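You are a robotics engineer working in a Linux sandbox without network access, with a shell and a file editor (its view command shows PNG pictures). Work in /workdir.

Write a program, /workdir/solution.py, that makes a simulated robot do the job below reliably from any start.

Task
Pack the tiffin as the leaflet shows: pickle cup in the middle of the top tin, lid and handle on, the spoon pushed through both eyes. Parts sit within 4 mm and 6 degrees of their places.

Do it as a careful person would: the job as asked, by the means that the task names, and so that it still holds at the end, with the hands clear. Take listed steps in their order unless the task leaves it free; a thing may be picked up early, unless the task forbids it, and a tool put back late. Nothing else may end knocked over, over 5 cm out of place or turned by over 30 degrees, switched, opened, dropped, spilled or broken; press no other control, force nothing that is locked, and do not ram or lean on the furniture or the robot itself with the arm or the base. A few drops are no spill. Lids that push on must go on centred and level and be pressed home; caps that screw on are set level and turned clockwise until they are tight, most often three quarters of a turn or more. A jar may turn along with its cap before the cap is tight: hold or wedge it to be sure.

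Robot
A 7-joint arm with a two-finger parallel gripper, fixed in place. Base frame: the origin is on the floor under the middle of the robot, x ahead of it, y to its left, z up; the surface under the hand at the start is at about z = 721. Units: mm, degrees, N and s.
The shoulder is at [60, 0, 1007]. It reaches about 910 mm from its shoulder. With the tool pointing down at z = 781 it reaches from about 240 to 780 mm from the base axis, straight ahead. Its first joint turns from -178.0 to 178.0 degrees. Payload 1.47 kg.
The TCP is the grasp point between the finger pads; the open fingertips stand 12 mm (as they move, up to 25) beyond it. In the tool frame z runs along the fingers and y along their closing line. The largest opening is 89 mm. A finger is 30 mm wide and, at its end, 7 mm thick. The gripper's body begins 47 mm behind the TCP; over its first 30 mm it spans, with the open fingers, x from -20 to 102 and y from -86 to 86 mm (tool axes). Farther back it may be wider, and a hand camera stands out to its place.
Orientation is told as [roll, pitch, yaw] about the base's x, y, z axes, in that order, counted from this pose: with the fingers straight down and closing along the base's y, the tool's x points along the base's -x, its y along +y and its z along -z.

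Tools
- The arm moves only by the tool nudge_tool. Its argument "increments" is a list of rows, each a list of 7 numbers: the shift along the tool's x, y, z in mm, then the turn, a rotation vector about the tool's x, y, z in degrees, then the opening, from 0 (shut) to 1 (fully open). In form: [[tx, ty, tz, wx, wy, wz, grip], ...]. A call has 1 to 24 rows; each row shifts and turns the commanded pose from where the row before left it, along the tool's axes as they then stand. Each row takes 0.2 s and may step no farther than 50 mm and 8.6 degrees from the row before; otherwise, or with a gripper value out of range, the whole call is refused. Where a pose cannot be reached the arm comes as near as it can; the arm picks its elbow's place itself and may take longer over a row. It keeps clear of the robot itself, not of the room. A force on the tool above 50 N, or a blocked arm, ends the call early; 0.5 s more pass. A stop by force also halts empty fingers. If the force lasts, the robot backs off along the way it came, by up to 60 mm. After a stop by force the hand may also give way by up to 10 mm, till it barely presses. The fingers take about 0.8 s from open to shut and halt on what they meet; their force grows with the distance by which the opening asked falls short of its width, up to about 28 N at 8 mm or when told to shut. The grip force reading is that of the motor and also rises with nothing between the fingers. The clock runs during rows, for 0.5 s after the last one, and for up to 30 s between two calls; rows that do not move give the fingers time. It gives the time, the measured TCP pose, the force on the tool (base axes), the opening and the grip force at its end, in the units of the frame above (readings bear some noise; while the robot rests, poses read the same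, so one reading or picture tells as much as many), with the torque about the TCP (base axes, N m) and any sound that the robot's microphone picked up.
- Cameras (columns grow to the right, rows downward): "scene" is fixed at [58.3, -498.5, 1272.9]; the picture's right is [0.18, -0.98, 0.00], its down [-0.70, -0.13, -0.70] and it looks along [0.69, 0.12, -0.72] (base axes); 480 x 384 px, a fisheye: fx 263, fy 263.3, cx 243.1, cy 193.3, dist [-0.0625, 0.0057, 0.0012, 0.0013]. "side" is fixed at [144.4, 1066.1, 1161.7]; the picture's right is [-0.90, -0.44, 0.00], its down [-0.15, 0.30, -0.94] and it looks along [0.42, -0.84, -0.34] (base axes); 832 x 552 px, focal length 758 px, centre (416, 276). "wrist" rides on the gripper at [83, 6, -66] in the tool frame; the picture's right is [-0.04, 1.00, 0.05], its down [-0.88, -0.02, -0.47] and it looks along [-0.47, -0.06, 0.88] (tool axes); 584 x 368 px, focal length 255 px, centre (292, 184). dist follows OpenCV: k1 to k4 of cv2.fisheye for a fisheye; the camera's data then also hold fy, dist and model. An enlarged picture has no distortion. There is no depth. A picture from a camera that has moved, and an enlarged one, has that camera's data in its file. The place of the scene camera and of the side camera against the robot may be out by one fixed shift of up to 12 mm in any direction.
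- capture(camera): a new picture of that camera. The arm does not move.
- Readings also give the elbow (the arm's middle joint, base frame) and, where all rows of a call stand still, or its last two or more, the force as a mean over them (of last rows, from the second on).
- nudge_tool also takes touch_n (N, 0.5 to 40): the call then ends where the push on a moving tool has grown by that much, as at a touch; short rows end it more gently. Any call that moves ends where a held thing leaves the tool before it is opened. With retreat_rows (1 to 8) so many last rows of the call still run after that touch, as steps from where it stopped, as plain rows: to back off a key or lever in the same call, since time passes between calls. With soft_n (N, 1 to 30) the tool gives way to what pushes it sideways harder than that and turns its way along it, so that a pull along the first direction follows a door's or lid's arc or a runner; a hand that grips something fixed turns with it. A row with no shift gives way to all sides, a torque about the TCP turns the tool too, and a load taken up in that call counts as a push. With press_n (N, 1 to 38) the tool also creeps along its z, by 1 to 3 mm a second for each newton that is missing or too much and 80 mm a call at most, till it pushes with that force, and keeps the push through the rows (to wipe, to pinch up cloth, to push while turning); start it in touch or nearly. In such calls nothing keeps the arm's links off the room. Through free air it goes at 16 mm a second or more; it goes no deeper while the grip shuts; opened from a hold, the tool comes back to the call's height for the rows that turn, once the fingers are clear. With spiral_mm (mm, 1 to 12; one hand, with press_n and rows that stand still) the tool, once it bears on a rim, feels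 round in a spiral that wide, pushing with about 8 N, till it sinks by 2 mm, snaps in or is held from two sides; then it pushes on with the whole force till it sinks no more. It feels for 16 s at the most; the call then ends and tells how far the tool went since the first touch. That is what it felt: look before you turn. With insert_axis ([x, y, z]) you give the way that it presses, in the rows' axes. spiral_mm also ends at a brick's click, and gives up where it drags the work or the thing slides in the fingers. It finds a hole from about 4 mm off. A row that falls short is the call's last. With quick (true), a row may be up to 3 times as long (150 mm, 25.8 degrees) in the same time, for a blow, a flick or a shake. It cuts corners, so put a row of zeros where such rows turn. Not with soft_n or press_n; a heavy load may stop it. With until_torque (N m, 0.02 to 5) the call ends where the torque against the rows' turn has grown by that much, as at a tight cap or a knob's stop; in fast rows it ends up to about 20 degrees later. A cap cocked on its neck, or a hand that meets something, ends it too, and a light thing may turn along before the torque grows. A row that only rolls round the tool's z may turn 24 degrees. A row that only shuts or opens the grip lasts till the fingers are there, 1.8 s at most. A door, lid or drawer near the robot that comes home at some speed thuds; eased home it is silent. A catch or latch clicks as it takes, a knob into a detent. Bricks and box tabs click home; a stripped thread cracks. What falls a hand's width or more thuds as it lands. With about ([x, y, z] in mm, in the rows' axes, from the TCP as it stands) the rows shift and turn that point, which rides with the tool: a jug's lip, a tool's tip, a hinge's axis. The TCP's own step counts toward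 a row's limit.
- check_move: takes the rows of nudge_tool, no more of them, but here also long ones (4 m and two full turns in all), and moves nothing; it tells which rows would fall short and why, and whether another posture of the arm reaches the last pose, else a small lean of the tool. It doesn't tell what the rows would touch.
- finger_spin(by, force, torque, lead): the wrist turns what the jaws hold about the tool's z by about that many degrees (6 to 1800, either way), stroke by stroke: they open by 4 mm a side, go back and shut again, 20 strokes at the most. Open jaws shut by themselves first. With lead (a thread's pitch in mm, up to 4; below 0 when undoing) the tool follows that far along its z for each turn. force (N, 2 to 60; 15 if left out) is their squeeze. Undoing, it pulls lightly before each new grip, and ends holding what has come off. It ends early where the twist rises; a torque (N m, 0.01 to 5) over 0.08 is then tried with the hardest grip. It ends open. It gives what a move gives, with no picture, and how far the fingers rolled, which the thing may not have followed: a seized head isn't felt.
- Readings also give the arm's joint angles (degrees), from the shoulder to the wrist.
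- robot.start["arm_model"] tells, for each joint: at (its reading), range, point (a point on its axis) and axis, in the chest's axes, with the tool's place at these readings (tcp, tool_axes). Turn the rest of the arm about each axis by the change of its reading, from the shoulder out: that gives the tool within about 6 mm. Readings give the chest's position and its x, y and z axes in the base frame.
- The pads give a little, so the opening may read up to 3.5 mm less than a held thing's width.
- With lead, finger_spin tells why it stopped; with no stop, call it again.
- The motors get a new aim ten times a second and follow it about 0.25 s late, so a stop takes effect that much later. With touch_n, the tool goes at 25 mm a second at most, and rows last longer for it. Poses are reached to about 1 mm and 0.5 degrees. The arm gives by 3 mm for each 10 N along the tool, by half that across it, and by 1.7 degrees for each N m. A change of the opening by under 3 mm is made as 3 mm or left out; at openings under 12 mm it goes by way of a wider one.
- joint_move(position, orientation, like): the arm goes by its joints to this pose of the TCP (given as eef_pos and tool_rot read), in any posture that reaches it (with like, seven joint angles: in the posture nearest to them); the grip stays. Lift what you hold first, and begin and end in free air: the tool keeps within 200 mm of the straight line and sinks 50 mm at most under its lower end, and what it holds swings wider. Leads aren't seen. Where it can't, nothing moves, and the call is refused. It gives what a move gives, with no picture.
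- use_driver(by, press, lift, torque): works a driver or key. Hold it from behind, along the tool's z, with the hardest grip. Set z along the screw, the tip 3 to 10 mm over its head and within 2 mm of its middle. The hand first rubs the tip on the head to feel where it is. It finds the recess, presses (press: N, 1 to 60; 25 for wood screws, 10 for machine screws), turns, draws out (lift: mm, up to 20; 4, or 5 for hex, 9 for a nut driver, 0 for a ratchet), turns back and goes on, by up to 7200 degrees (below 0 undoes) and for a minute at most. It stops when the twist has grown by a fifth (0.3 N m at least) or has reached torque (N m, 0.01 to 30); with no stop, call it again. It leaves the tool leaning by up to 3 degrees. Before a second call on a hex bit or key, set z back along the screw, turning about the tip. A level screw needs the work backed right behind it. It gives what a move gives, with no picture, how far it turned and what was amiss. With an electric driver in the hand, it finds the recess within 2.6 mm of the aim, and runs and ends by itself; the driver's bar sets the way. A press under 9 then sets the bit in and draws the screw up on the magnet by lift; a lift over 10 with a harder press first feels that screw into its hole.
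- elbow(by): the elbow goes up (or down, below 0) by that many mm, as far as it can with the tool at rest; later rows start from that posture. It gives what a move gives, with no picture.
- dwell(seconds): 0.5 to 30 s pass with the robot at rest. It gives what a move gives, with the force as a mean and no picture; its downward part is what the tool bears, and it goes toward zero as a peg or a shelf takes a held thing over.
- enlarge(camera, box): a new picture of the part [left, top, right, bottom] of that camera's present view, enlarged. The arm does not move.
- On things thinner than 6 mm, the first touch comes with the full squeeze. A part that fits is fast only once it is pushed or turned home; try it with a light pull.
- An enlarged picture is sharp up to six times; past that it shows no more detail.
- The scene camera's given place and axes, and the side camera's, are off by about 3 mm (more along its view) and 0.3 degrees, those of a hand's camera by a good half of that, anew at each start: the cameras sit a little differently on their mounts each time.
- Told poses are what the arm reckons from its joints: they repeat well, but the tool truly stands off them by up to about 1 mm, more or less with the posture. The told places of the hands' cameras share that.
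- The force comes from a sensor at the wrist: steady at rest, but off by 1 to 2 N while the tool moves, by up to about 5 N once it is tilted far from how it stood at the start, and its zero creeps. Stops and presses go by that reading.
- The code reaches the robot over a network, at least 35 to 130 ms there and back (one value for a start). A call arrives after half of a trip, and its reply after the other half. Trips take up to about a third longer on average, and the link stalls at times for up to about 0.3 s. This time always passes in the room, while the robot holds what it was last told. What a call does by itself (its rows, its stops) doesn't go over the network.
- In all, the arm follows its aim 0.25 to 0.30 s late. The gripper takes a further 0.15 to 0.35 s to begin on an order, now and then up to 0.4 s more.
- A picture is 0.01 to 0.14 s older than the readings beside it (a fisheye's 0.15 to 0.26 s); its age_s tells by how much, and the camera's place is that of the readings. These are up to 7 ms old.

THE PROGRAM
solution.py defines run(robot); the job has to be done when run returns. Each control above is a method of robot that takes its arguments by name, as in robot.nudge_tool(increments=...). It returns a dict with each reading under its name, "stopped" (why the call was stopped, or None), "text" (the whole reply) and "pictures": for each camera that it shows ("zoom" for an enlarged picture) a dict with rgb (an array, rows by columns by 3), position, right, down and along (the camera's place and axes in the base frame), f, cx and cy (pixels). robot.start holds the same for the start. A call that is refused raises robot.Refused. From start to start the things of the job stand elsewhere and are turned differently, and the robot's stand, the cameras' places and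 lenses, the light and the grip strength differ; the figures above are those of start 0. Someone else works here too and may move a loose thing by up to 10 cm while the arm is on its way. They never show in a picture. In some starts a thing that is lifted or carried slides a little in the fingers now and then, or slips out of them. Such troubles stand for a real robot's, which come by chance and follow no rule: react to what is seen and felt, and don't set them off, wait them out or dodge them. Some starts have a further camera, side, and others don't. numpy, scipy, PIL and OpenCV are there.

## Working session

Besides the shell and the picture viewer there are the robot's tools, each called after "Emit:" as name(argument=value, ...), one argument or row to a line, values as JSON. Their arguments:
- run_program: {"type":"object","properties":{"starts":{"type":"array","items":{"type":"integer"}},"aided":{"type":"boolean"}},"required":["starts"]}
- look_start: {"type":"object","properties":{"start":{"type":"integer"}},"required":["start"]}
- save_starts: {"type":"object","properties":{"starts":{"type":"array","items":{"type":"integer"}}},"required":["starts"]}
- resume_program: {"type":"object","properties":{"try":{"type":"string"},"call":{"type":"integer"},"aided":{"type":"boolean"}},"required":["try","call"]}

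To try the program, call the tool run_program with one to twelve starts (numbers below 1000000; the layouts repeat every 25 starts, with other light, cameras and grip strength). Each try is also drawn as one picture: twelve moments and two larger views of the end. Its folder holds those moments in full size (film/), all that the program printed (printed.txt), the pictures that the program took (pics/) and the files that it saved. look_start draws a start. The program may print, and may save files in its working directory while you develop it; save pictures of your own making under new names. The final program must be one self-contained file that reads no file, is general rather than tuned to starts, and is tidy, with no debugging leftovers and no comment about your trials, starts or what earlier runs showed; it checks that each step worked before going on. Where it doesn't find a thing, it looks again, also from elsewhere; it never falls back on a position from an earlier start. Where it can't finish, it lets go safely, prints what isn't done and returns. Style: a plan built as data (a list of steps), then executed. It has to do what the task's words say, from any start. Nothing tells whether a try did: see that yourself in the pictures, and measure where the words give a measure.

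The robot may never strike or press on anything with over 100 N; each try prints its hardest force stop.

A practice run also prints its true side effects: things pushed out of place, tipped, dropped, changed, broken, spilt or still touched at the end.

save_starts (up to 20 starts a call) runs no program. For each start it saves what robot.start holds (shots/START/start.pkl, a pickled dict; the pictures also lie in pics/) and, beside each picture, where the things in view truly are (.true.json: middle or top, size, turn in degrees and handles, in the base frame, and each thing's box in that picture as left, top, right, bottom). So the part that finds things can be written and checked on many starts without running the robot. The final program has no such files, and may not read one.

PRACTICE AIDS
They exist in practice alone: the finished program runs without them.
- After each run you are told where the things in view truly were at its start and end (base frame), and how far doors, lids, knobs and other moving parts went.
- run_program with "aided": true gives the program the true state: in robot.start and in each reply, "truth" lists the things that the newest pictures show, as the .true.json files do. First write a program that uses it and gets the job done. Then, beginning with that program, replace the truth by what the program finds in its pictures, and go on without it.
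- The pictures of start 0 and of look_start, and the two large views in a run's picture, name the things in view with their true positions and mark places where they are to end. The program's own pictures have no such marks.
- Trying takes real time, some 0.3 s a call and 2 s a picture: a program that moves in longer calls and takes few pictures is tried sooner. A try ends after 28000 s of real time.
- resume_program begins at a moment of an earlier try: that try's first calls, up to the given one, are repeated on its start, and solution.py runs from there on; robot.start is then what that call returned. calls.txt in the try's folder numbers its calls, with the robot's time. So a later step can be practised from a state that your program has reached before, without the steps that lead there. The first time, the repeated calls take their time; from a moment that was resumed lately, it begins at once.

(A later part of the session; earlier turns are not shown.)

```bash
cd /workdir && cat src/d_vision.py src/e_world.py
```

```text
# ---------------------------------------------------------------- vision

GLARE = 0.5     # pixels by which the edge of bright steel usually seems to lie farther out


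class View:
    """One picture of the wrist camera, with the hand as it stood."""

    def __init__(self, picture, hand, opening, correction):
        self.rgb = picture["rgb"]
        self.told = shift(*picture["position"])
        self.told[:3, :3] = np.c_[picture["right"], picture["down"], picture["along"]]
        self.pose = self.told @ correction
        self.focal = picture["f"]
        self.centre = np.array([picture["cx"], picture["cy"]]) - 0.5
        self.size = np.array(self.rgb.shape[1::-1])
        self.hand = hand
        self.fingers = placed([box(*sides) + [0, 0, 0, 1.5] for sides in finger_boxes(opening) + BODY_BOXES[:1]], hand)
        self.tones = np.log(cv2.GaussianBlur(self.rgb.astype(np.float32), (0, 0), 0.9) + 40)

    def pixels(self, local):
        return local[..., :2] / np.maximum(local[..., 2:], 1.0) * self.focal + self.centre

    def project(self, points):
        return self.pixels(carry(inverse(self.pose), points))

    def shows(self, points, solids=()):
        pixels = self.project(points)
        seen = ((pixels > 3) & (pixels < self.size - 4)).all(1)
        seen[seen] = ~hidden(points[seen], self.pose[:3, 3], self.fingers + list(solids))
        return seen


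def sample(image, pixels):
    return cv2.remap(image, pixels.astype(np.float32), None, cv2.INTER_LINEAR, borderMode=cv2.BORDER_REPLICATE)


class Probe:
    """The steps in colour that one view shows across a shape's edges, up to reach mm from them."""

    def __init__(self, shape, local, view, reach, solids):
        pose = view.pose @ local
        edges = shape.edges[view.shows(carry(pose, shape.edges[:, :3]), placed(shape.solids, pose) + solids)]
        self.view, self.points, self.signs = view, edges[:, :3], edges[:, 6]
        if not len(edges):
            return
        self.pixels = view.pixels(carry(local, self.points))
        along = unit(view.pixels(carry(local, self.points + 0.1 * edges[:, 3:6])) - self.pixels)
        self.normals = np.c_[along[:, 1], -along[:, 0]]
        self.scale = view.focal / np.median(carry(local, self.points)[:, 2])
        half = int(reach * self.scale) + 4
        offsets = np.arange(-half, half + 1.0)
        grid = self.pixels[:, None] + offsets[:, None] * self.normals[:, None]

        def slope(direction):
            return sum(sample(view.tones, grid + (k * along + direction)[:, None])
                       - sample(view.tones, grid + (k * along - direction)[:, None]) for k in (-1.5, 0, 1.5)) / 3

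        across = slope(self.normals)
        strength = np.linalg.norm(across, axis=2)
        darkest = sample(view.tones, grid).argmin(2)[..., None]
        fitting = np.take_along_axis(across, darkest, 2)[..., 0] * edges[:, 6:] >= 0
        fitting &= strength > 2 * np.linalg.norm(slope(along), axis=2)
        before, here, after = strength[:, :-2], strength[:, 1:-1], strength[:, 2:]
        peak = (here > before) & (here >= after) & fitting[:, 1:-1] & (here > 0.025)
        self.offsets = offsets[1:-1] + peak * 0.5 * (before - after) / np.minimum(before + after - 2 * here, -1e-6)
        self.weights = peak * here ** 2 / (here ** 2 + 0.12 ** 2)

    def moved(self, local):
        """How far each edge point moves across its edge, in pixels, if the shape is at local."""
        return ((self.view.pixels(carry(local, self.points)) - self.pixels) * self.normals).sum(1)

    def hits(self, glare=0.0):
        near = np.abs(self.offsets + glare * self.signs[:, None]) < max(1.0, 0.5 * self.scale)
        return np.minimum(1.0, 4 * (self.weights * near).max(1))


def align(pairs, place, spread, reach, solids=()):
    """Fit edge models to pictures.

    pairs holds (shape, view); place(x, k) is pair k's shape in its camera's axes for the unknowns
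    x, which are expected within spread of zero. Gives x and, for each pair, how well each edge
    point that should be seen is matched (0 to 1). One more unknown is kept inside: the pixels by
    which glare widens what is bright.
    """
    spread = np.r_[spread, 0.15]
    free = np.flatnonzero(spread)
    x = np.zeros(len(spread))

    def probes(within):
        found = {k: Probe(shape, place(x[:-1], k), view, within, list(solids)) for k, (shape, view) in enumerate(pairs)}
        return {k: probe for k, probe in found.items() if len(probe.points)}

    for within in (reach, max(reach / 3, 1.5), 1.2):
        found = probes(within)
        tries = (x + 0.01 * np.eye(len(x)))[free[:-1], :-1]
        slopes = {k: np.stack([probe.moved(place(y, k)) / 0.01 for y in tries] + [-probe.signs], 1)
                  for k, probe in found.items()}
        step = np.zeros(len(free))
        for width in np.geomspace(within / 1.5, within / 4, 10):
            normal, right = np.diag(spread[free] ** -2.0), -x[free] / spread[free] ** 2
            for k, probe in found.items():
                offsets = probe.offsets + (GLARE + x[-1]) * probe.signs[:, None]
                blur = max(width * probe.scale, 0.9)
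                pull = probe.weights * np.exp(-0.5 * ((offsets - (slopes[k] @ step)[:, None]) / blur) ** 2)
                total = pull.sum(1) + 1e-9
                weighted = slopes[k].T * (total / (total + 0.2) / (0.7 + 0.15 * probe.scale) ** 2)
                normal += weighted @ slopes[k]
                right += weighted @ ((pull * offsets).sum(1) / total)
            step = np.linalg.solve(normal, right)
        x[free] += step
    found = probes(1.0)
    return x[:-1], [found[k].hits(GLARE + x[-1]) if k in found else np.zeros(0) for k in range(len(pairs))]


def fit(shape, pose, views, spread, reach, solids, pivot=(0, 0, 0)):
    """The pose near the given one that suits the views best, and the share of its edges that are seen."""
    def moved(x):
        return nudged(pose @ centre, x) @ back

    centre, back = shift(*pivot), inverse(shift(*pivot))
    eyes = [inverse(view.pose) for view in views]
    x, hits = align([(shape, view) for view in views], lambda x, k: eyes[k] @ moved(x), spread, reach, solids)
    hits = np.concatenate(hits)
    return moved(x), float(hits.sum() / max(len(hits), 40))


def edge_field(views, xs, ys, z, signed):
    """Directions of the edges that the views show on a level grid, as a mean of vectors up to 1 long."""
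    grid = np.dstack([*np.meshgrid(xs, ys), np.full((len(ys), len(xs)), z)])
    total, count = np.zeros((2, len(ys), len(xs)), np.float32), np.full(grid.shape[:2], 0.2, np.float32)
    for view in views:
        coarse = grid[2::4, 2::4]
        seen = view.shows(coarse.reshape(-1, 3)).reshape(coarse.shape[:2]).astype(np.uint8)
        if not seen.any():
            continue
        seen = cv2.resize(cv2.erode(seen, None), (len(xs), len(ys)))
        coarseness = (xs[1] - xs[0]) * view.focal / (view.pose[2, 3] - z)
        tones = sample(cv2.GaussianBlur(view.tones, (0, 0), 0.5 * coarseness), view.project(grid))
        tones = tones.min(2) if signed else tones
        dx, dy = (cv2.Sobel(tones, cv2.CV_32F, *order, scale=0.25) for order in ((1, 0), (0, 1)))
        if signed:
            total += seen * np.array([dx, dy]) / np.sqrt(dx ** 2 + dy ** 2 + 0.2 ** 2)
        else:
            doubled = np.array([dx ** 2 - dy ** 2, 2 * dx * dy]).sum(3)
            total += seen * doubled / ((dx ** 2 + dy ** 2).sum(2) + 0.12 ** 2)
        count += seen
    return total / count


def candidates(shape, views, table, middle, span, count):
    """The level poses within span of middle at which a shape's flat outline matches best."""
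    cell = 1.5
    xs, ys = (np.arange(m - span, m + span, cell) for m in middle[:2])
    signed = shape.flat[:, 6].any()
    centre = shape.flat[:, :3].mean(0)
    half = int(np.linalg.norm(shape.flat[:, :3] - centre, axis=1).max() / cell) + 4
    is_round = np.ptp(np.linalg.norm(shape.flat[:, :2], axis=1)) < 5
    found = []
    for level in shape.levels:
        directions = edge_field(views, xs, ys, table + level, signed)
        for angle in [0] if is_round else np.arange(0, shape.period, 3):
            cells = np.rint(carry(turn(z=angle), shape.flat[:, :3] - centre) / cell).astype(int) + half
            tx, ty, _ = carry(turn(z=angle), shape.flat[:, 3:6]).T
            score = 0
            for layer, values in zip(directions, np.array([-ty, tx]) * shape.flat[:, 6] if signed
                                     else (ty ** 2 - tx ** 2, -2 * tx * ty)):
                kernel = np.zeros((2 * half + 1,) * 2, np.float32)
                np.add.at(kernel, (cells[:, 1], cells[:, 0]), values / len(values))
                score = score + cv2.filter2D(layer, -1, cv2.GaussianBlur(kernel, (0, 0), 0.6),
                                             borderType=cv2.BORDER_CONSTANT)
            for _ in range(count if is_round else 2):
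                _, best, _, (i, j) = cv2.minMaxLoc(score)
                found.append((best, shift(xs[i], ys[j], table + level) @ turn(z=angle) @ shift(*-centre)))
                cv2.circle(score, (i, j), 8, -1, -1)
    kept = []
    for score, pose in sorted(found, key=lambda item: -item[0]):
        if len(kept) < count and all(length(difference(other, pose)[[0, 1, 5]]) > 12 for _, other in kept):
            kept.append((score, pose))
    return kept


def stereo(view, others):
    """The points in space on which a view and its near neighbours agree."""
    columns, rows = np.meshgrid(*map(np.arange, view.size))
    rays = np.dstack([(np.dstack([columns, rows]) - view.centre) / view.focal, np.ones(rows.shape)])
    nearness = np.linspace(1 / 2500, 1 / 130, 80)

    def detail(tones):
        return tones - 0.8 * cv2.blur(tones, (15, 15))

    own, costs = detail(view.tones), np.zeros((len(nearness), *rows.shape), np.float32)
    for other in others:
        between, theirs = inverse(other.pose) @ view.pose, detail(other.tones)
        turned = (rays @ between[:3, :3].T).astype(np.float32)
        for cost, near in zip(costs, nearness):
            pixels = other.pixels(turned + np.float32(near * between[:3, 3]))
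            cost += cv2.blur(np.minimum(np.abs(sample(theirs, pixels) - own).sum(2), 0.5), (5, 5))
    best = np.clip(costs.argmin(0), 1, len(nearness) - 2)
    before, least, after = (costs[best + k, rows, columns] for k in (-1, 0, 1))
    for k in range(-3, 4):
        costs[np.clip(best + k, 0, len(nearness) - 1), rows, columns] = np.inf
    smooth = cv2.morphologyEx(best.astype(np.uint8), cv2.MORPH_GRADIENT, np.ones((3, 3))) <= 1
    sure = smooth & (least + 0.02 < 0.8 * costs.min(0)) & (least < np.minimum(before, after))
    level = best[sure] + 0.5 * (before - after)[sure] / (np.maximum(before, after) - least)[sure]
    points = carry(view.pose, rays[sure] / np.interp(level, range(len(nearness)), nearness)[:, None])
    points = points[points[:, 2] > 600]
    for each in [view] + others:
        points = points[each.shows(points)]
    return points


def colour_at(points, normals, views):
    """The middle colour of those points that face the cameras; None if too few do."""
    colours = np.zeros((0, 3))
    for view in views:
        seen = view.shows(points) & ((unit(view.pose[:3, 3] - points) * normals).sum(1) > 0.2)
        columns, rows = np.rint(view.project(points[seen])).astype(int).T
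        colours = np.vstack([colours, view.rgb[rows, columns]])
    return np.median(colours, 0) if len(colours) >= 8 else None


def looks_like(name, pose, views):
    """Whether the colours at a pose are those of the named thing."""
    def band(radius, z, facing=0):
        points = ring(radius, z, 0)[:, :3]
        normals = facing * unit(points * [1, 1, 0]) if facing else points * 0 + UP
        return np.array([carry(pose, points), normals @ pose[:3, :3].T])

    if name in TINS:
        paint = colour_at(*np.hstack([band(TIN_RADIUS, 32, 1), band(TIN_RADIUS - TIN_WALL, 37, -1)]), views)
        channel = ("red", "green", "blue").index(name.split()[0])
        return paint is not None and paint[channel] > (1.9, 1.1, 1.1)[channel] * np.delete(paint, channel).max()
    if name == "cup":
        pickle = colour_at(*band(10, 25), views)
        return pickle is not None and pickle[0] > 1.6 * pickle[1:].max()
    if name == "lid":
        knob, steel = colour_at(*band(7, 27), views), colour_at(*band(42, 9), views)
        return knob is not None and steel is not None and knob.sum() < 0.75 * steel.sum()
    return True


def turned_to_posts(pose, views, solids):
    """The frame's pose, turned about its axis to the places where the views hint at the posts' edges."""
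    fence = Shape(np.array([[*(54.2 * toward(angle) + z * UP), *UP, 0]
                            for angle in range(360) for z in range(25, 170, 12)]), [], (), np.zeros(0))
    total, count = np.zeros(180), np.ones(180)
    for view in views:
        probe = Probe(fence, inverse(view.pose) @ pose, view, 1.0, solids)
        if len(probe.points):
            angles = np.rint(np.degrees(np.arctan2(probe.points[:, 1], probe.points[:, 0]))).astype(int) % 180
            total += np.bincount(angles, probe.hits(), 180)
            count += np.bincount(angles, minlength=180)
    profile = ndimage.gaussian_filter1d(total / count, 1.2, mode="wrap")
    pairs = profile * np.roll(profile, -19)
    peaks = np.argsort(-pairs * (pairs == ndimage.maximum_filter1d(pairs, 9, mode="wrap")))[:4]
    return [pose @ turn(z=peak + 9.5) for peak in peaks]


def sight_tins(views, table):
    """The tin rims that the views from one place show: (its name or None, pose, eye)."""
    sightings = []
    for score, pose in candidates(SHAPES[TINS[0]], views, table, views[0].hand[:3, 3], 560, 3):
        if score > 0.25:
            names = [name for name in TINS if looks_like(name, pose, views)]
            sightings.append((names[0] if names else None, pose, views[0].pose[:3, 3]))
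    return sightings


def cross_sightings(sightings):
    """The poses of the named tins, at the one height at which their lines of sight meet best."""
    sightings = [sighting for sighting in sightings if sighting[0]]
    names = sorted({name for name, _, _ in sightings})
    rows, sides = [], []
    for name, pose, eye in sightings:
        rim = carry(pose, TIN_HEIGHT * UP)
        slope = (eye - rim)[:2] / (eye - rim)[2]
        rows += list(np.c_[np.eye(2, 2 * len(names), 2 * names.index(name)), -slope])
        sides += list(rim[:2] - slope * pose[2, 3])
    answer = np.linalg.lstsq(np.array(rows), np.array(sides), rcond=None)[0]
    return {name: shift(*answer[2 * k:2 * k + 2], answer[-1]) for k, name in enumerate(names)}


def calibrate(stations, poses):
    """How the camera is off its told place, and the poses, from round things seen from many stations.

    The unknowns: the camera's error, the table's, each thing's, and the arm's at each station.
    """
    names = list(poses)
    seen = [(i, j, view) for i, name in enumerate(names) for j, views in enumerate(stations) for view in views
            if view.shows(carry(poses[name], SHAPES[name].flat[:, :3])).mean() > 0.6]

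    def thing(x, i):
        return shift(*x[7 + 2 * i:9 + 2 * i], x[6]) @ poses[names[i]]

    def place(x, k):
        i, j, view = seen[k]
        slack = x[7 + 2 * len(names):].reshape(-1, 6)[j]
        return inverse(nudged(view.pose, x[:6] + slack)) @ thing(x, i)

    spread = [1.5, 1.5, 2, 0.15, 0.15, 0.15, 5] + [5, 5] * len(names) + ([0.2] * 3 + [0.02] * 3) * len(stations)
    x, _ = align([(SHAPES[names[i]], view) for i, _, view in seen], place, spread, 7)
    return nudged(np.eye(4), x[:6]), {name: thing(x, i) for i, name in enumerate(names)}


def refit(name, shape, pose, views, solids, reach=6):
    """A standing or lying thing's pose near the given one, and the share of its edges that are matched."""
    spread = [4, 4, 0, 0, 0, 3 if shape.period else 0]
    if length((views[0].hand - views[-1].hand)[:3, 3]) > 40:    # two places tell heights, too
        spread[2:5] = (6, 0.5, 6) if name == "spoon" else (0.15, 0, 0)
    for within in (reach, 2.5):
        pose, share = fit(shape, pose, views, spread, within, solids)
    return pose, share


def search(name, shape, views, floor, middle, span, solids):
    """The best pose for a thing at the height floor and within span of middle, or None."""
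    best, found = 0, None
    options = candidates(shape, views, floor, middle, span, 4)
    for score, start in options:
        if score < max(0.15, 0.6 * options[0][0]):
            break
        for pose in turned_to_posts(start, views, solids) if name == "frame" else [start]:
            pose, share = refit(name, shape, pose, views, solids)
            log('    search', name, score, share, pose[:3, 3], looks_like(name, pose, views))
            if share > shape.proof and score + share > best and looks_like(name, pose, views):
                best, found = score + share, pose
    return found


class Camera:
    """The wrist camera."""

    def __init__(self, robot, arm):
        self.robot, self.arm = robot, arm
        self.correction = np.eye(4)
        self.plain = self.shoot()
        self.mount = inverse(arm.pose) @ self.plain.told

    def shoot(self, middle=None, zoom=1.0):
        if middle is None:
            picture = self.robot.capture(camera="wrist")["pictures"]["wrist"]
        else:
            extent = np.rint(self.plain.size / zoom)
            corner = np.clip(np.rint(middle - extent / 2), 0, self.plain.size - extent)
            part = np.r_[corner, corner + extent].astype(int).tolist()
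            picture = self.robot.enlarge(camera="wrist", box=part)["pictures"]["zoom"]
        return View(picture, self.arm.pose, self.arm.opening, self.correction)

    def quarters(self):
        """The whole view, as four enlarged pictures."""
        return [self.shoot(self.plain.size * corner, 1.88) for corner in product((0, 1), repeat=2)]

    def close_up(self, points, margin=10.0):
        """An enlarged picture of points and so many mm round them."""
        local = carry(inverse(self.arm.pose @ self.mount @ self.correction), points)
        pixels, border = self.plain.pixels(local), margin * self.plain.focal / max(local[:, 2].mean(), 50)
        low, high = np.clip([pixels.min(0) - border, pixels.max(0) + border], 0, self.plain.size)
        return self.shoot((low + high) / 2, np.clip((self.plain.size / (high - low + 1)).min(), 1.05, 6))


# ---------------------------------------------------------------- the table and what is on it

LEAFLET_WIDTH, LEAFLET_HEIGHT = 420.0, 265.0
CELL, MAP_HALF = 2.5, 1100.0
MAP_AXIS = np.arange(-MAP_HALF, MAP_HALF, CELL) + CELL / 2


def cells_of(points):
    return tuple(np.clip((points[..., k] + MAP_HALF) / CELL, 0, len(MAP_AXIS) - 1).astype(int) for k in (0, 1))


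def widened(grid, margin):
    return cv2.dilate(grid, cv2.getStructuringElement(cv2.MORPH_ELLIPSE, (2 * round(margin / CELL) + 1,) * 2))


def solid_heights(things):
    """A map of the tops of things, given as (shape, pose); 0 where there is none."""
    heights = np.zeros((len(MAP_AXIS),) * 2, np.float32)
    for shape, pose in things:
        rows, columns = (slice(max(0, cell - 56), cell + 56) for cell in cells_of(pose[:3, 3]))
        x, y = MAP_AXIS[rows, None, None], MAP_AXIS[None, columns, None]
        for solid in placed(shape.solids, pose):
            tops = (solid[:, 3] + CELL / 2 - x * solid[:, 0] - y * solid[:, 1]) / np.maximum(solid[:, 2], 1e-4)
            heights[rows, columns] = np.maximum(heights[rows, columns], tops[..., solid[:, 2] > -0.01].min(2))
    return heights


def spanned(grid):
    """A map that is 1 on and between the cells that are set."""
    hull = cv2.convexHull(cv2.findNonZero(grid))
    return cv2.fillConvexPoly(np.zeros_like(grid), hull, 1)


def draw_leaflet(heights, points, table):
    """Redraw the largest steep, flat face among the points as the clean plane that it is."""
    rows = np.c_[points[:, :2], np.ones(len(points))]

    def plane_through(chosen):
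        return np.linalg.lstsq(rows[chosen], points[chosen, 2], rcond=None)[0]

    def lying_on(plane):
        return (abs(rows @ plane - points[:, 2]) < 12) & (1 < length(plane[:2]) < 3)

    triples = np.random.default_rng(0).integers(max(1, len(points)), size=(min(600, len(points)), 3))
    chosen = max((lying_on(plane_through(triple)) for triple in triples), key=np.sum, default=np.zeros(0))
    if chosen.sum() < 150:
        return
    plane = plane_through(lying_on(plane_through(chosen)))
    along = unit(np.array([-plane[1], plane[0]]))
    places = np.sort(points[lying_on(plane), :2] @ along)
    ends = max(np.split(places, np.flatnonzero(places[8:] - places[:-8] > 30) + 4), key=len)[[0, -1]]
    x, y = np.meshgrid(MAP_AXIS, MAP_AXIS, indexing="ij")
    rise = plane[0] * x + plane[1] * y + plane[2] - table
    half = max(np.ptp(ends) / 2, LEAFLET_WIDTH - np.ptp(ends) / 2)
    zone = (abs(x * along[0] + y * along[1] - ends.mean()) < half) & (rise > -110) & (rise < 330)
    heights[zone] = ((table + np.minimum(rise, LEAFLET_HEIGHT) + 8) * (rise > 0))[zone]


def clutter_heights(clouds, table, known):
    """A map of the tall things that point clouds show round the known ones, whose steel mirrors false points."""
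    levels = table + np.arange(50, 331, 10)
    sides = np.arange(-MAP_HALF, MAP_HALF + 1, 4 * CELL)
    counts = [np.histogramdd(cloud, [sides, sides, levels])[0] for cloud in clouds]
    votes = sum(ndimage.maximum_filter(count, 3) >= 3 for count in counts)
    filled = (sum(counts) >= 4) & (votes >= 2) | (sum(counts) >= 15) & (levels[1:] > table + 200)
    heights = np.kron((filled * levels[1:]).max(2), np.ones((4, 4))).astype(np.float32)
    points = np.vstack(clouds)[::10]
    draw_leaflet(heights, points[points[:, 2] > levels[0]], table)
    heights[widened(known, 22) > 0] = 0
    patches = ndimage.label(widened(heights, 5))[0]
    outside = (heights > 0) & (widened(spanned(known), 30) == 0)
    return heights * (np.bincount(patches.ravel(), outside.ravel())[patches] * CELL ** 2 > 550)


class Terrain:
    """Judges how well the hand keeps clear of a map of heights."""

    def __init__(self, heights):
        self.layers = [(widened(heights, margin) + margin, weight) for margin, weight in ((3, 30), (10, 4), (25, 0.7))]

    def cost(self, hand, opening):
        effort = strain(hand)
        if effort == np.inf:
            return effort
        points = np.vstack([carry(hand, hand_points(opening)), forearm_points(hand)])
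        cells = cells_of(points)
        return effort + sum(weight * np.log1p((points[:, 2] < layer[cells]).sum()) for layer, weight in self.layers)

    def lift(self, points):
        """How far points have to rise to be well clear."""
        return max(0.0, float((self.layers[-1][0][cells_of(points)] - points[:, 2]).max()))


class World:
    """Where things are believed to be."""

    def __init__(self):
        self.table = 725.0                  # only a first guess, till the survey measures it
        self.poses = {}                     # the frame and all loose things
        self.packed = {}                    # for what is in the frame, its pose in the frame's axes
        self.held, self.hold = None, None   # what is in the hand, and its pose in the tool's axes
        self.clutter = solid_heights([])
        self.area = solid_heights([])       # a stretch that is known to be table

    @property
    def top(self):
        """The uppermost of the wide, round things in the frame."""
        return (["frame"] + [name for name in self.packed if name in (*TINS, "lid")])[-1]

    def in_frame(self, name):
        return length((self.poses[name] - self.poses["frame"])[:2, 3]) < 35

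    def shape(self, name):
        """A thing's shape; the frame's takes in what has been packed."""
        frame = SHAPES["frame"]
        if name != "frame" or not self.packed:
            return SHAPES[name]
        rim = SHAPES[self.top].flat + np.pad(self.packed[self.top][:3, 3], (0, 4))
        solids = [solid for other, pose in self.packed.items() for solid in placed(SHAPES[other].solids, pose)]
        return Shape(np.vstack([rim, POSTS]), frame.solids + solids, (rim[0, 2],), rim, frame.period, frame.proof)

    def solids(self, hand, but):
        """What may hide the named thing."""
        poses = {**self.poses, self.held: hand @ self.hold} if self.held else self.poses
        shape = SHAPES.get if but == "cup" else self.shape      # the tins are open to a look at the cup
        return [solid for name, pose in poses.items() if name != but for solid in placed(shape(name).solids, pose)]

    def heights(self, but=None, hollow=False):
        """A map of all that stands about; with hollow, of the frame without its tins."""
        things = [(SHAPES[name] if hollow else self.shape(name), upright(pose))
                  for name, pose in self.poses.items() if name not in (but, self.held)]
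        return np.maximum(self.clutter, solid_heights(things))
```

```bash
cd /workdir && cat src/f_skills.py
```

```text
# ---------------------------------------------------------------- grips


@dataclass(frozen=True)
class Grip:
    point: tuple            # where the pads bear, in the thing's axes
    depth: float            # how far below that the fingertips go
    width: float            # the opening that it reads when held
    gape: float             # the opening to come and go with
    leans: tuple = (0, 4, -4, 8, -8, 15, -15, 22, -22, 29, 36, 43)  # of the hand, about its closing line
    play: tuple = (3, 3, 3, 0, 0, 0)                                # how the thing may shift and turn in it
    squeeze: float = 0.0    # the opening to ask for

    def hand(self, lean, half_turn=0):
        """The hand's pose in the thing's axes; a leaning finger is raised for its lower corner."""
        return (shift(*self.point) @ shift(z=10 * abs(np.sin(np.radians(lean))) - self.depth)
                @ turn(z=180 + half_turn) @ turn(y=lean) @ DOWN @ shift(z=-fingertip(self.width)))


GRIPS = {**dict.fromkeys(TINS, Grip((0, TIN_RADIUS - 2.5, 45), 13, 5.0, 26)),
         "cup": Grip((0, 0, 20), 12, 38.3, 56, squeeze=34),
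         "lid": Grip((0, 0, 20), 8.5, 25.5, 46),
         "handle": Grip((0, 0, BAR_Z), 14, 15.5, 38, play=(3, 0.3, 0, 4, 0, 0.3))}
SPOON_GRIP = Grip((-7, 0, 0), 6.5, 14.8, 28, (6, 12, 18), play=(1, 2, 0, 0, 0, 2))
SPOON_LIFTS = [Grip((x, 0, 0), 8, 6.8, 17, (0, 10, -10, 20, -20), SPOON_GRIP.play) for x in (24, 50, 76, 100)]
SPOON_FLAT = shift(z=5.2) @ turn(y=1.3)     # how the spoon lies on a table
CRAMPED = 30.0                              # a cost from which on a thing is better put down and gripped anew


def turns_of(name):
    """The turns about its axis that make no difference to a thing."""
    return [turn(z=angle) for angle in np.arange(0, 360, SHAPES[name].period or 10)]


def cheapest(options):
    """The option, a tuple that begins with its cost, that costs least."""
    best = min(options, key=lambda option: option[0])
    if best[0] == np.inf:
        raise Trouble("it is out of the arm's reach")
    return best


# ---------------------------------------------------------------- skills

# Polar poses (see to_polar) from which the table is surveyed, with bearings counted from the work's.
STATIONS = [(0, 460, 1130, 0, 0, -30), (-22, 540, 1120, 0, 0, -36), (0, 640, 1130, 0, 0, -52),
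            (22, 540, 1120, 0, 0, -36), (10, 540, 1080, -90, 0, 0), (-10, 500, 1080, 90, 0, 0),
            (0, 420, 1080, 155, 0, 0)]
WIGGLES = [radius * toward(angle)[:2] for radius in (1.5, 3) for angle in (0, 180, 60, 240, 120, 300)]


class Packer:
    def __init__(self, robot):
        self.arm = Arm(robot)
        self.camera = Camera(robot, self.arm)
        self.world = World()
        self.failed = []        # hand poses at which a grip did not work
        self.grip = None        # the grip on what is held
        self.overview = []      # the latest pictures of the whole table

    # -------------------------------- getting about

    def outline(self, hand):
        """Points on the hand and on what it holds."""
        points = carry(hand, hand_points(round(self.arm.opening, -1)))
        if not self.world.held:
            return points
        edges = SHAPES[self.world.held].edges[:, :3]
        return np.vstack([points, carry(hand @ self.world.hold, edges * [1, 1, 0])])

    def above(self, hand, room=22.0):
        """The hand, raised till it and its load are higher than the tiffin."""
        level = self.world.table + self.world.shape("frame").top + room
        return shift(z=max(0.0, level - self.outline(hand)[:, 2].min())) @ hand

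    def rise(self, room=22.0):
        goal = within_reach(self.above(self.arm.aim, room))
        if goal[2, 3] > self.arm.aim[2, 3] + 1:
            self.arm.line(goal, step=14)

    def travel(self, hand):
        """Go over everything to a place above the given pose."""
        self.rise()
        self.arm.aim = self.arm.pose
        goal, terrain = within_reach(self.above(hand)), Terrain(self.world.clutter)
        lift = max(terrain.lift(self.outline(pose)) for pose in self.arm.way(self.arm.aim, goal))
        log('  travel lift', lift)
        if lift:
            self.arm.line(within_reach(shift(z=lift) @ self.arm.aim))
        self.arm.swing(within_reach(shift(z=lift) @ goal))
        if lift:
            self.arm.line(goal)

    # -------------------------------- looking

    def survey(self, step):
        """Find the things and the table, map the clutter and learn how the camera really sits."""
        arm, camera, world = self.arm, self.camera, self.world
        arm.line(within_reach(shift(z=STATIONS[0][2] - arm.aim[2, 3]) @ arm.aim), step=35)
        bearing = self.bearing_of_work()
        stations, triples = [], []
        for station in STATIONS:
            hand = from_polar(np.add(station, np.eye(6)[0] * bearing))
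            triples.append([])
            for aside in (-35 * toward(heading(hand[:3, 0])), 35 * hand[:3, 1], np.zeros(3)):
                arm.swing(shift(*aside) @ hand)
                triples[-1].append(camera.shoot())
            stations.append(camera.quarters())
        views = self.overview = sum(stations, [])
        sightings = [seen for station in stations for seen in sight_tins(station, world.table) if seen[0]]
        if len(sightings) < 5:
            raise Trouble("the tins are not to be seen")
        world.poses = cross_sightings(sightings)
        for _ in range(3):
            correction, world.poses = calibrate(stations, world.poses)
            camera.correction = camera.correction @ correction
            for view in views + sum(triples, []):
                view.pose = view.told @ camera.correction
        middle = np.mean([pose[:3, 3] for pose in world.poses.values()], 0)
        world.table = middle[2]
        log('  camera', difference(np.eye(4), camera.correction), 'table', world.table)
        for name, shape in SHAPES.items():
            if name not in world.poses:
                pose = search(name, shape, views, world.table, middle, 480, world.solids(arm.pose, name))
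                if pose is not None:
                    world.poses[name] = pose
        clouds = [stereo(triple[2], triple[:2]) for triple in triples]
        known = solid_heights([(SHAPES[name], upright(pose)) for name, pose in world.poses.items()])
        world.clutter, world.area = clutter_heights(clouds, world.table, known), spanned(known)
        for name in SHAPES:
            if name not in world.poses:
                self.seek(name, middle)
        world.area[widened(solid_heights([(SHAPES["spoon"], upright(world.poses["spoon"]))]), 16) > 0] = 0
        log_world(self)

    def bearing_of_work(self):
        first = to_polar(self.arm.aim)[0]
        self.arm.unwind(from_polar((first, *STATIONS[0][1:])))
        for offset in (0, -45, 45, -90, 90):
            self.arm.swing(from_polar((np.clip(first + offset, -140, 140), *STATIONS[0][1:])))
            sightings = sight_tins(self.camera.quarters(), self.world.table)
            if sightings:
                bearing = heading(np.mean([pose[:3, 3] for _, pose, _ in sightings], 0) - SHOULDER)
                self.arm.swing(from_polar((bearing, *STATIONS[0][1:])))
                sightings += sight_tins(self.camera.quarters(), self.world.table)
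                bearings = [heading(pose[:3, 3] - SHOULDER) for _, pose, _ in sightings]
                return (min(bearings) + max(bearings)) / 2
        raise Trouble("the tins are not to be seen")

    def overlook(self, point, aside=0.0):
        """Pictures from straight over a point, or from so many degrees round the robot."""
        bearing, radius = to_polar(shift(*point) @ DOWN)[:2]
        self.travel(from_polar((bearing + aside, np.clip(radius - 40, 400, 680), self.world.table + 330, 0, 0, -28)))
        return self.camera.quarters()

    def seek(self, name, near, height=None):
        """Look for a thing that is lost, from more and more places: on the table, and at height in the frame."""
        world, views = self.world, []
        for asides, span in (((-8, 8), 220), ((28,), 450), ((-28,), 450)):
            for aside in asides:
                views = views[-4:] + self.overlook(near, aside)
            places = [(world.table, near, span)]
            if height:
                places.append((world.table + height, world.poses["frame"][:3, 3], 90))
            for place in places:
                pose = search(name, world.shape(name), views, *place, world.solids(self.arm.pose, name))
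                if pose is not None:
                    world.poses[name] = pose
                    log('  SOUGHT', name, pose[:3, 3], err(name, pose))
                    return
        raise Trouble(f"the {name} is not to be seen")

    def close_ups(self, name, pose):
        points = self.world.shape(name).flat[:, :3]
        parts = [points]
        if name == "frame":
            parts += [POSTS[(POSTS[:, 2] > 140) & (POSTS[:, 0] * side > 0), :3] for side in (-1, 1)]
        if name == "spoon":
            parts = [points[points[:, 0] < 30], points[points[:, 0] > 30]]
        return [self.camera.close_up(carry(pose, part)) for part in parts]

    def from_both_sides(self, name):
        """Close-ups of a thing from its left and its right, with the hand turned as it is."""
        pose, views, start = self.world.poses[name], [], self.arm.aim
        middle = carry(pose, self.world.shape(name).flat[:, :3].mean(0))
        left = unit(start[:3, 1] * [1, 1, 0])
        ahead = np.cross(UP, left) * (30 + 0.7 * (start[2, 3] - middle[2]) * start[2, 0])
        for side in (-1, 1):
            hand = shift(*(middle - ahead + 60 * side * left - start[:3, 3])[:2]) @ start
            self.arm.line(within_reach(shift(z=Terrain(self.world.clutter).lift(self.outline(hand))) @ hand))
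            views += self.close_ups(name, pose)
        self.arm.line(start)
        return views

    def track(self, name, views):
        """Update a thing's pose from pictures. False if it has been moved; then it is sought."""
        world, shape = self.world, self.world.shape(name)
        before = world.poses[name]
        pose, share = refit(name, shape, before, views, world.solids(views[-1].hand, name))
        log_fit('  track', self, name, pose, share, views, difference(before, pose))
        if share > shape.proof:
            world.poses[name] = pose
            return True
        self.seek(name, before[:3, 3])
        return False

    def glance(self):
        """Check that the things in plain view are still in their places."""
        world, views = self.world, self.camera.quarters()
        for name, pose in list(world.poses.items()):
            shape, solids = world.shape(name), world.solids(self.arm.pose, name)
            if np.any([view.shows(carry(pose, shape.flat[:, :3]), solids) for view in views], 0).mean() > 0.8:
                share = refit(name, shape, pose, views, solids)[1]
                log('    glance', name, share)
                if share < 0.7 * shape.proof:
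                    self.seek(name, pose[:3, 3])
                    return length((world.poses[name] - pose)[:3, 3]) < 5
        return True

    def check_hold(self):
        """See how the thing sits in the fingers now. One picture tells depth and tilt only roughly."""
        world, name = self.world, self.world.held
        shape, before = SHAPES[name], self.arm.pose @ world.hold
        views, solids = self.close_ups(name, before), world.solids(self.arm.pose, name)
        pose, share = fit(shape, before, views, self.grip.play, 4, solids, self.grip.point)
        log_fit('  hold2', self, name, pose, share, views, difference(before, pose))
        for reach in (3, 9):
            slid, match = fit(shape, before, views, [3, 3, 3, 3, 3, self.grip.play[5]], reach, solids, self.grip.point)
            if match > max(share + 0.12, 0.6) and length(difference(pose, slid)[2:5]) > 2:
                pose, share = slid, match
                log_fit('  SLID', self, name, pose, share, views, difference(before, pose))
        if share < 0.5 * shape.proof:
            raise Trouble(f"the {name} is not to be seen in the hand")
        world.hold = inverse(self.arm.pose) @ pose

    # -------------------------------- taking and leaving

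    def pick(self, name, grips, half_turns=(0, 180), later=lambda hand: 0.0):
        """Take a thing up; later tells what a hand pose in the thing's axes will cost afterwards."""
        arm, world = self.arm, self.world
        for _ in range(4):
            terrain, options = Terrain(world.heights(but=name, hollow=world.in_frame(name))), []
            for grip, half_turn in product(grips, half_turns):
                for local in (grip.hand(lean, half_turn) for lean in grip.leans):
                    extra = later(local) + 2 * grips.index(grip)
                    for spin in turns_of(name):
                        hand = world.poses[name] @ spin @ local
                        repeats = sum(length((hand - other)[:3, 3]) < 12 for other in self.failed)
                        options.append((terrain.cost(hand, grip.gape) + extra + 25 * repeats, grip, spin @ local))
            cost, grip, local = cheapest(options)
            log('pick', name, 'cost', cost, grip.point, to_polar(world.poses[name] @ local), stretch_of(world.poses[name] @ local))
            self.travel(world.poses[name] @ local)
            arm.jaws(grip.gape)
            hover = arm.aim
            if not self.glance() or arm.aim is not hover:
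                continue
            views = self.from_both_sides(name) if name == "spoon" else self.close_ups(name, world.poses[name])
            if not self.track(name, views):
                continue
            clear = shift(z=SHAPES[name].top - grip.point[2] + 18)
            if arm.feel(within_reach(clear @ world.poses[name] @ local), 3, careful=0) is not None:
                self.failed.append(world.poses[name] @ local)
                raise Trouble(f"something is in the way to the {name}")
            if self.track(name, self.close_ups(name, world.poses[name])):
                return self.take(name, grip, world.poses[name] @ local)
        raise Trouble(f"the {name} does not stay in one place")

    def take(self, name, grip, hand):
        arm, world = self.arm, self.world
        self.failed.append(hand)
        arm.line(within_reach(shift(z=arm.aim[2, 3] - hand[2, 3]) @ hand))
        if arm.feel(hand, 1.2) is not None:
            arm.line(shift(z=0.4) @ arm.pose)
        log('  take: short by', arm.pose[2, 3] - hand[2, 3])
        if arm.pose[2, 3] - hand[2, 3] > 4.5:
            raise Trouble(f"the fingers do not get down beside the {name}")
        arm.jaws(grip.squeeze)
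        log('  take: opening', arm.opening, arm.reply['grasp_force'])
        if abs(arm.opening - grip.width) > 2.7:
            arm.jaws(grip.gape)
            raise Trouble(f"the fingers did not close on the {name}")
        self.failed.pop()
        world.held, world.hold = name, inverse(arm.pose) @ world.poses[name]
        self.grip = grip
        arm.line(within_reach(shift(z=20) @ arm.aim), step=5)
        self.check_hold()

    def advance(self, goal, way, limit, beyond=7.0, **options):
        """Bring the held thing to goal along way, by feel; gives how far short it stops, and the push met."""
        arm, hand = self.arm, goal @ inverse(self.world.hold)
        arm.line(shift(*way * ((arm.aim - hand)[:3, 3] @ way)) @ hand, step=5)
        push = arm.feel(shift(*way * beyond) @ hand, limit, **options)
        log('  advance', push, (arm.pose - hand)[:3, 3])
        return (hand - arm.pose)[:3, 3] @ way, push

    def ease_in(self, goal, axes, slack, limit, **options):
        """Advance along the first of three axes; where the thing catches, back off and try a little aside."""
        way, offset = axes[0], np.zeros(3)
        guesses = iter(WIGGLES)
        for tries in range(len(WIGGLES)):
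            short, push = self.advance(shift(*offset) @ goal, way, limit, **options)
            if push is None or short < slack * (1 + 0.1 * tries):
                return shift(*offset) @ goal
            self.arm.line(shift(*-4 * way) @ self.arm.pose, step=3)
            self.check_hold()
            aside = push - (push @ way) * way
            offset = offset + unit(aside) if length(aside) > 0.25 * length(push) else next(guesses) @ axes[1:]
        raise Trouble(f"the {self.world.held} does not go into its place")

    def release(self):
        arm, world = self.arm, self.world
        arm.line(shift(z=-0.8) @ arm.pose)
        world.poses[world.held] = arm.pose @ world.hold
        world.held = None
        arm.jaws(self.grip.width + 12)
        arm.line(within_reach(shift(z=25) @ arm.aim), step=6)

    def free_places(self, name):
        """Poses for the held thing on the table, the barest places first, with what they cost."""
        world = self.world
        rows, columns = (np.flatnonzero(world.area.any(axis)) for axis in (1, 0))
        edges = edge_field(self.overview, MAP_AXIS[rows], MAP_AXIS[columns], world.table, False)
        busy = np.ones_like(world.clutter)
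        busy[np.ix_(rows, columns)] = np.hypot(*edges).T
        busy[(busy == 0) | (world.area == 0) | (world.heights() > 0)] = 3
        busy = widened(busy, 12) + 0.3 * widened(busy, 35)
        places = []
        for x, y in product(MAP_AXIS[rows[::8]], MAP_AXIS[columns[::8]]):
            for angle in np.arange(0, SHAPES[name].period or 1, 30):
                pose = shift(x, y, world.table) @ turn(z=angle) @ (SPOON_FLAT if name == "spoon" else np.eye(4))
                foot = carry(pose, np.vstack([SHAPES[name].flat[::4, :3] * share for share in (1, 0.5)]))
                places.append((40 * float(busy[cells_of(foot)].max()), pose))
        log_busy(busy)
        return sorted(places, key=lambda place: place[0])

    def put_aside(self, later=lambda pose: 0.0):
        """Set the held thing down on a bare place; later tells what a pose of it will cost afterwards."""
        world, name = self.world, self.world.held
        terrain, options = Terrain(world.heights()), []
        for cost, pose in self.free_places(name):
            cost += 0.03 * abs(length((pose[:3, 3] - SHOULDER)[:2]) - 480)
            if options and cost > min(option[0] for option in options) - 2:
                continue
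            cost += later(pose)
            options += [(cost + terrain.cost(pose @ spin @ inverse(world.hold), self.grip.gape), pose @ spin)
                        for spin in turns_of(name)]
        cost, pose = cheapest(options)
        log('put aside', name, cost, pose[:3, 3], len(options))
        self.travel(pose @ inverse(world.hold))
        self.check_hold()
        if self.advance(pose, -UP, 2.0, careful=18)[0] > 11:
            raise Trouble(f"the place for the {name} is not free")
        self.release()
        world.poses[name] = pose

    # -------------------------------- packing

    def seat_of(self, step):
        """A thing's place: over what it rests on, drawn toward the frame's axis by a part of their play."""
        world = self.world
        below = np.zeros(2) if step.thing == "handle" else world.packed.get(world.top, np.eye(4))[:2, 3]
        return world.poses["frame"] @ shift(*unit(below) * max(0.0, length(below) - 0.7), step.height)

    def best_turn(self, step, hold, terrain):
        """What it costs to seat a thing so held, and the turn about the frame's axis to give it."""
        options = []
        for spin in turns_of(step.thing):
            hand = self.seat_of(step) @ spin @ inverse(hold)
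            entry = strain(shift(z=POST_TOP + 6 - step.height) @ hand)
            cost = terrain.cost(hand, GRIPS[step.thing].gape) + 0.3 * entry + 2 * CRAMPED * (tilt_of(hand) > step.lean)
            options.append((cost, spin))
        return min(options, key=lambda option: option[0])

    def stack(self, step):
        """Take a thing and seat it in the frame."""
        world, name = self.world, step.thing

        def seating(hand):
            return min(self.best_turn(step, inverse(hand), terrain)[0], 1.5 * CRAMPED)

        for may_regrip in (True, False):
            terrain = Terrain(world.heights(but=name, hollow=True))
            if not world.held:
                self.pick(name, [GRIPS[name]], later=seating)
            log('  seating', seating(inverse(world.hold)))
            if may_regrip and seating(inverse(world.hold)) > CRAMPED:
                self.put_aside()
        for _ in range(3):
            _, spin = cheapest([self.best_turn(step, world.hold, Terrain(world.heights(hollow=True)))])
            self.travel(self.seat_of(step) @ spin @ inverse(world.hold))
            if self.locate_frame(self.from_both_sides("frame")):
                break
        else:
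            raise Trouble("the frame does not stay in one place")
        self.seat(step, spin)
        self.release()
        self.confirm(step)

    def locate_frame(self, views):
        """Update the poses of the frame and of the top of its stack. False if it has been moved."""
        world = self.world
        if not self.track("frame", views):
            return False
        if world.packed:
            self.locate_posts(views)
            self.locate_top(views, 3)
        return True

    def locate_posts(self, views):
        world = self.world
        posts = replace(world.shape("frame"), edges=POSTS)
        pose, share = refit("frame", posts, world.poses["frame"], views, world.solids(views[-1].hand, "frame"), 3)
        log_fit('  posts', self, 'frame', pose, share, [], difference(world.poses["frame"], pose))
        if share > posts.proof:
            world.poses["frame"] = pose

    def locate_top(self, views, reach):
        world = self.world
        whole, frame = world.shape("frame"), world.poses["frame"]
        pose, share = fit(replace(whole, edges=whole.flat), frame, views, [1.5, 1.5, 0, 0, 0, 0], reach,
                          world.solids(views[-1].hand, "frame"))
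        log_fit('  top', self, 'frame', pose, share, views if len(views) == 1 else [], (pose - frame)[:3, 3])
        if share > 0.5 and world.packed:
            world.packed[world.top] = inverse(frame) @ pose @ world.packed[world.top]
            log('    top is', err(world.top, frame @ world.packed[world.top]))
        elif share > 0.5:
            world.poses["frame"] = pose

    def seat(self, step, spin):
        """Lower the held thing past the tips of the posts, look again from close by, and set it in."""
        arm, world = self.arm, self.world
        axes = np.vstack([-UP, world.poses["frame"][:3, :2].T])
        arm.line(shift(z=POST_TOP + 6 - step.height) @ self.seat_of(step) @ spin @ inverse(world.hold), step=8)
        self.check_hold()
        goal = self.seat_of(step) @ spin
        if step.thing != "handle":
            self.ease_in(shift(z=POST_TOP - 12 - step.height) @ goal, axes, 0, 1.5, beyond=0, careful=20, stride=2)
            self.ease_in(shift(z=16) @ goal, axes, 0, 2.0, beyond=0, careful=2)
            self.check_hold()
            self.locate_top([self.camera.close_up(carry(world.poses["frame"], world.shape("frame").flat[:, :3]))], 2)
            goal = self.seat_of(step) @ spin
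        self.ease_in(goal, axes, step.slack, 3.0, careful=40)
        if step.press:
            self.press(goal @ inverse(world.hold))

    def press(self, goal):
        """Push the held lid straight down till it has sunk and sinks no more."""
        arm = self.arm
        zero, heights = arm.rest(), [arm.pose[2, 3]] * 3
        for _ in range(30):
            force = (arm.rest(shift(z=-1.5) @ arm.aim) - zero)[2]
            heights.append(arm.pose[2, 3])
            log('    press', force, heights[-1] - goal[2, 3])
            sunk = heights[-1] < max(heights[0] - 2.2, goal[2, 3] + 0.8)
            if force > 38 or force > 18 and sunk and heights[-4] - heights[-1] < 0.4:
                break

    def confirm(self, step):
        """See that a thing that was let go sits in its place."""
        world, name, shape = self.world, step.thing, SHAPES[step.thing]
        self.rise()
        views = self.from_both_sides("frame")
        self.locate_posts(views)
        solids = world.solids(self.arm.pose, name)
        pose, share = fit(shape, world.poses[name], views, [3, 3, 3, 2, 2, 2 if shape.period else 0], 4, solids)
        local = inverse(world.poses["frame"]) @ pose
        log_fit('confirm', self, name, pose, share, views, np.r_[local[:3, 3] - step.height * UP, tilt_of(local)])
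        if share < 0.8 * shape.proof:
            raise Trouble(f"the {name} is not to be seen in the frame")
        world.poses[name] = pose
        if length(local[:2, 3]) > 3.5 or abs(local[2, 3] - step.height) > 2.0 or tilt_of(local) > 4:
            raise Trouble(f"the {name} does not sit right")
        world.packed[name] = shift(*local[:2, 3], step.height)
        del world.poses[name]
```

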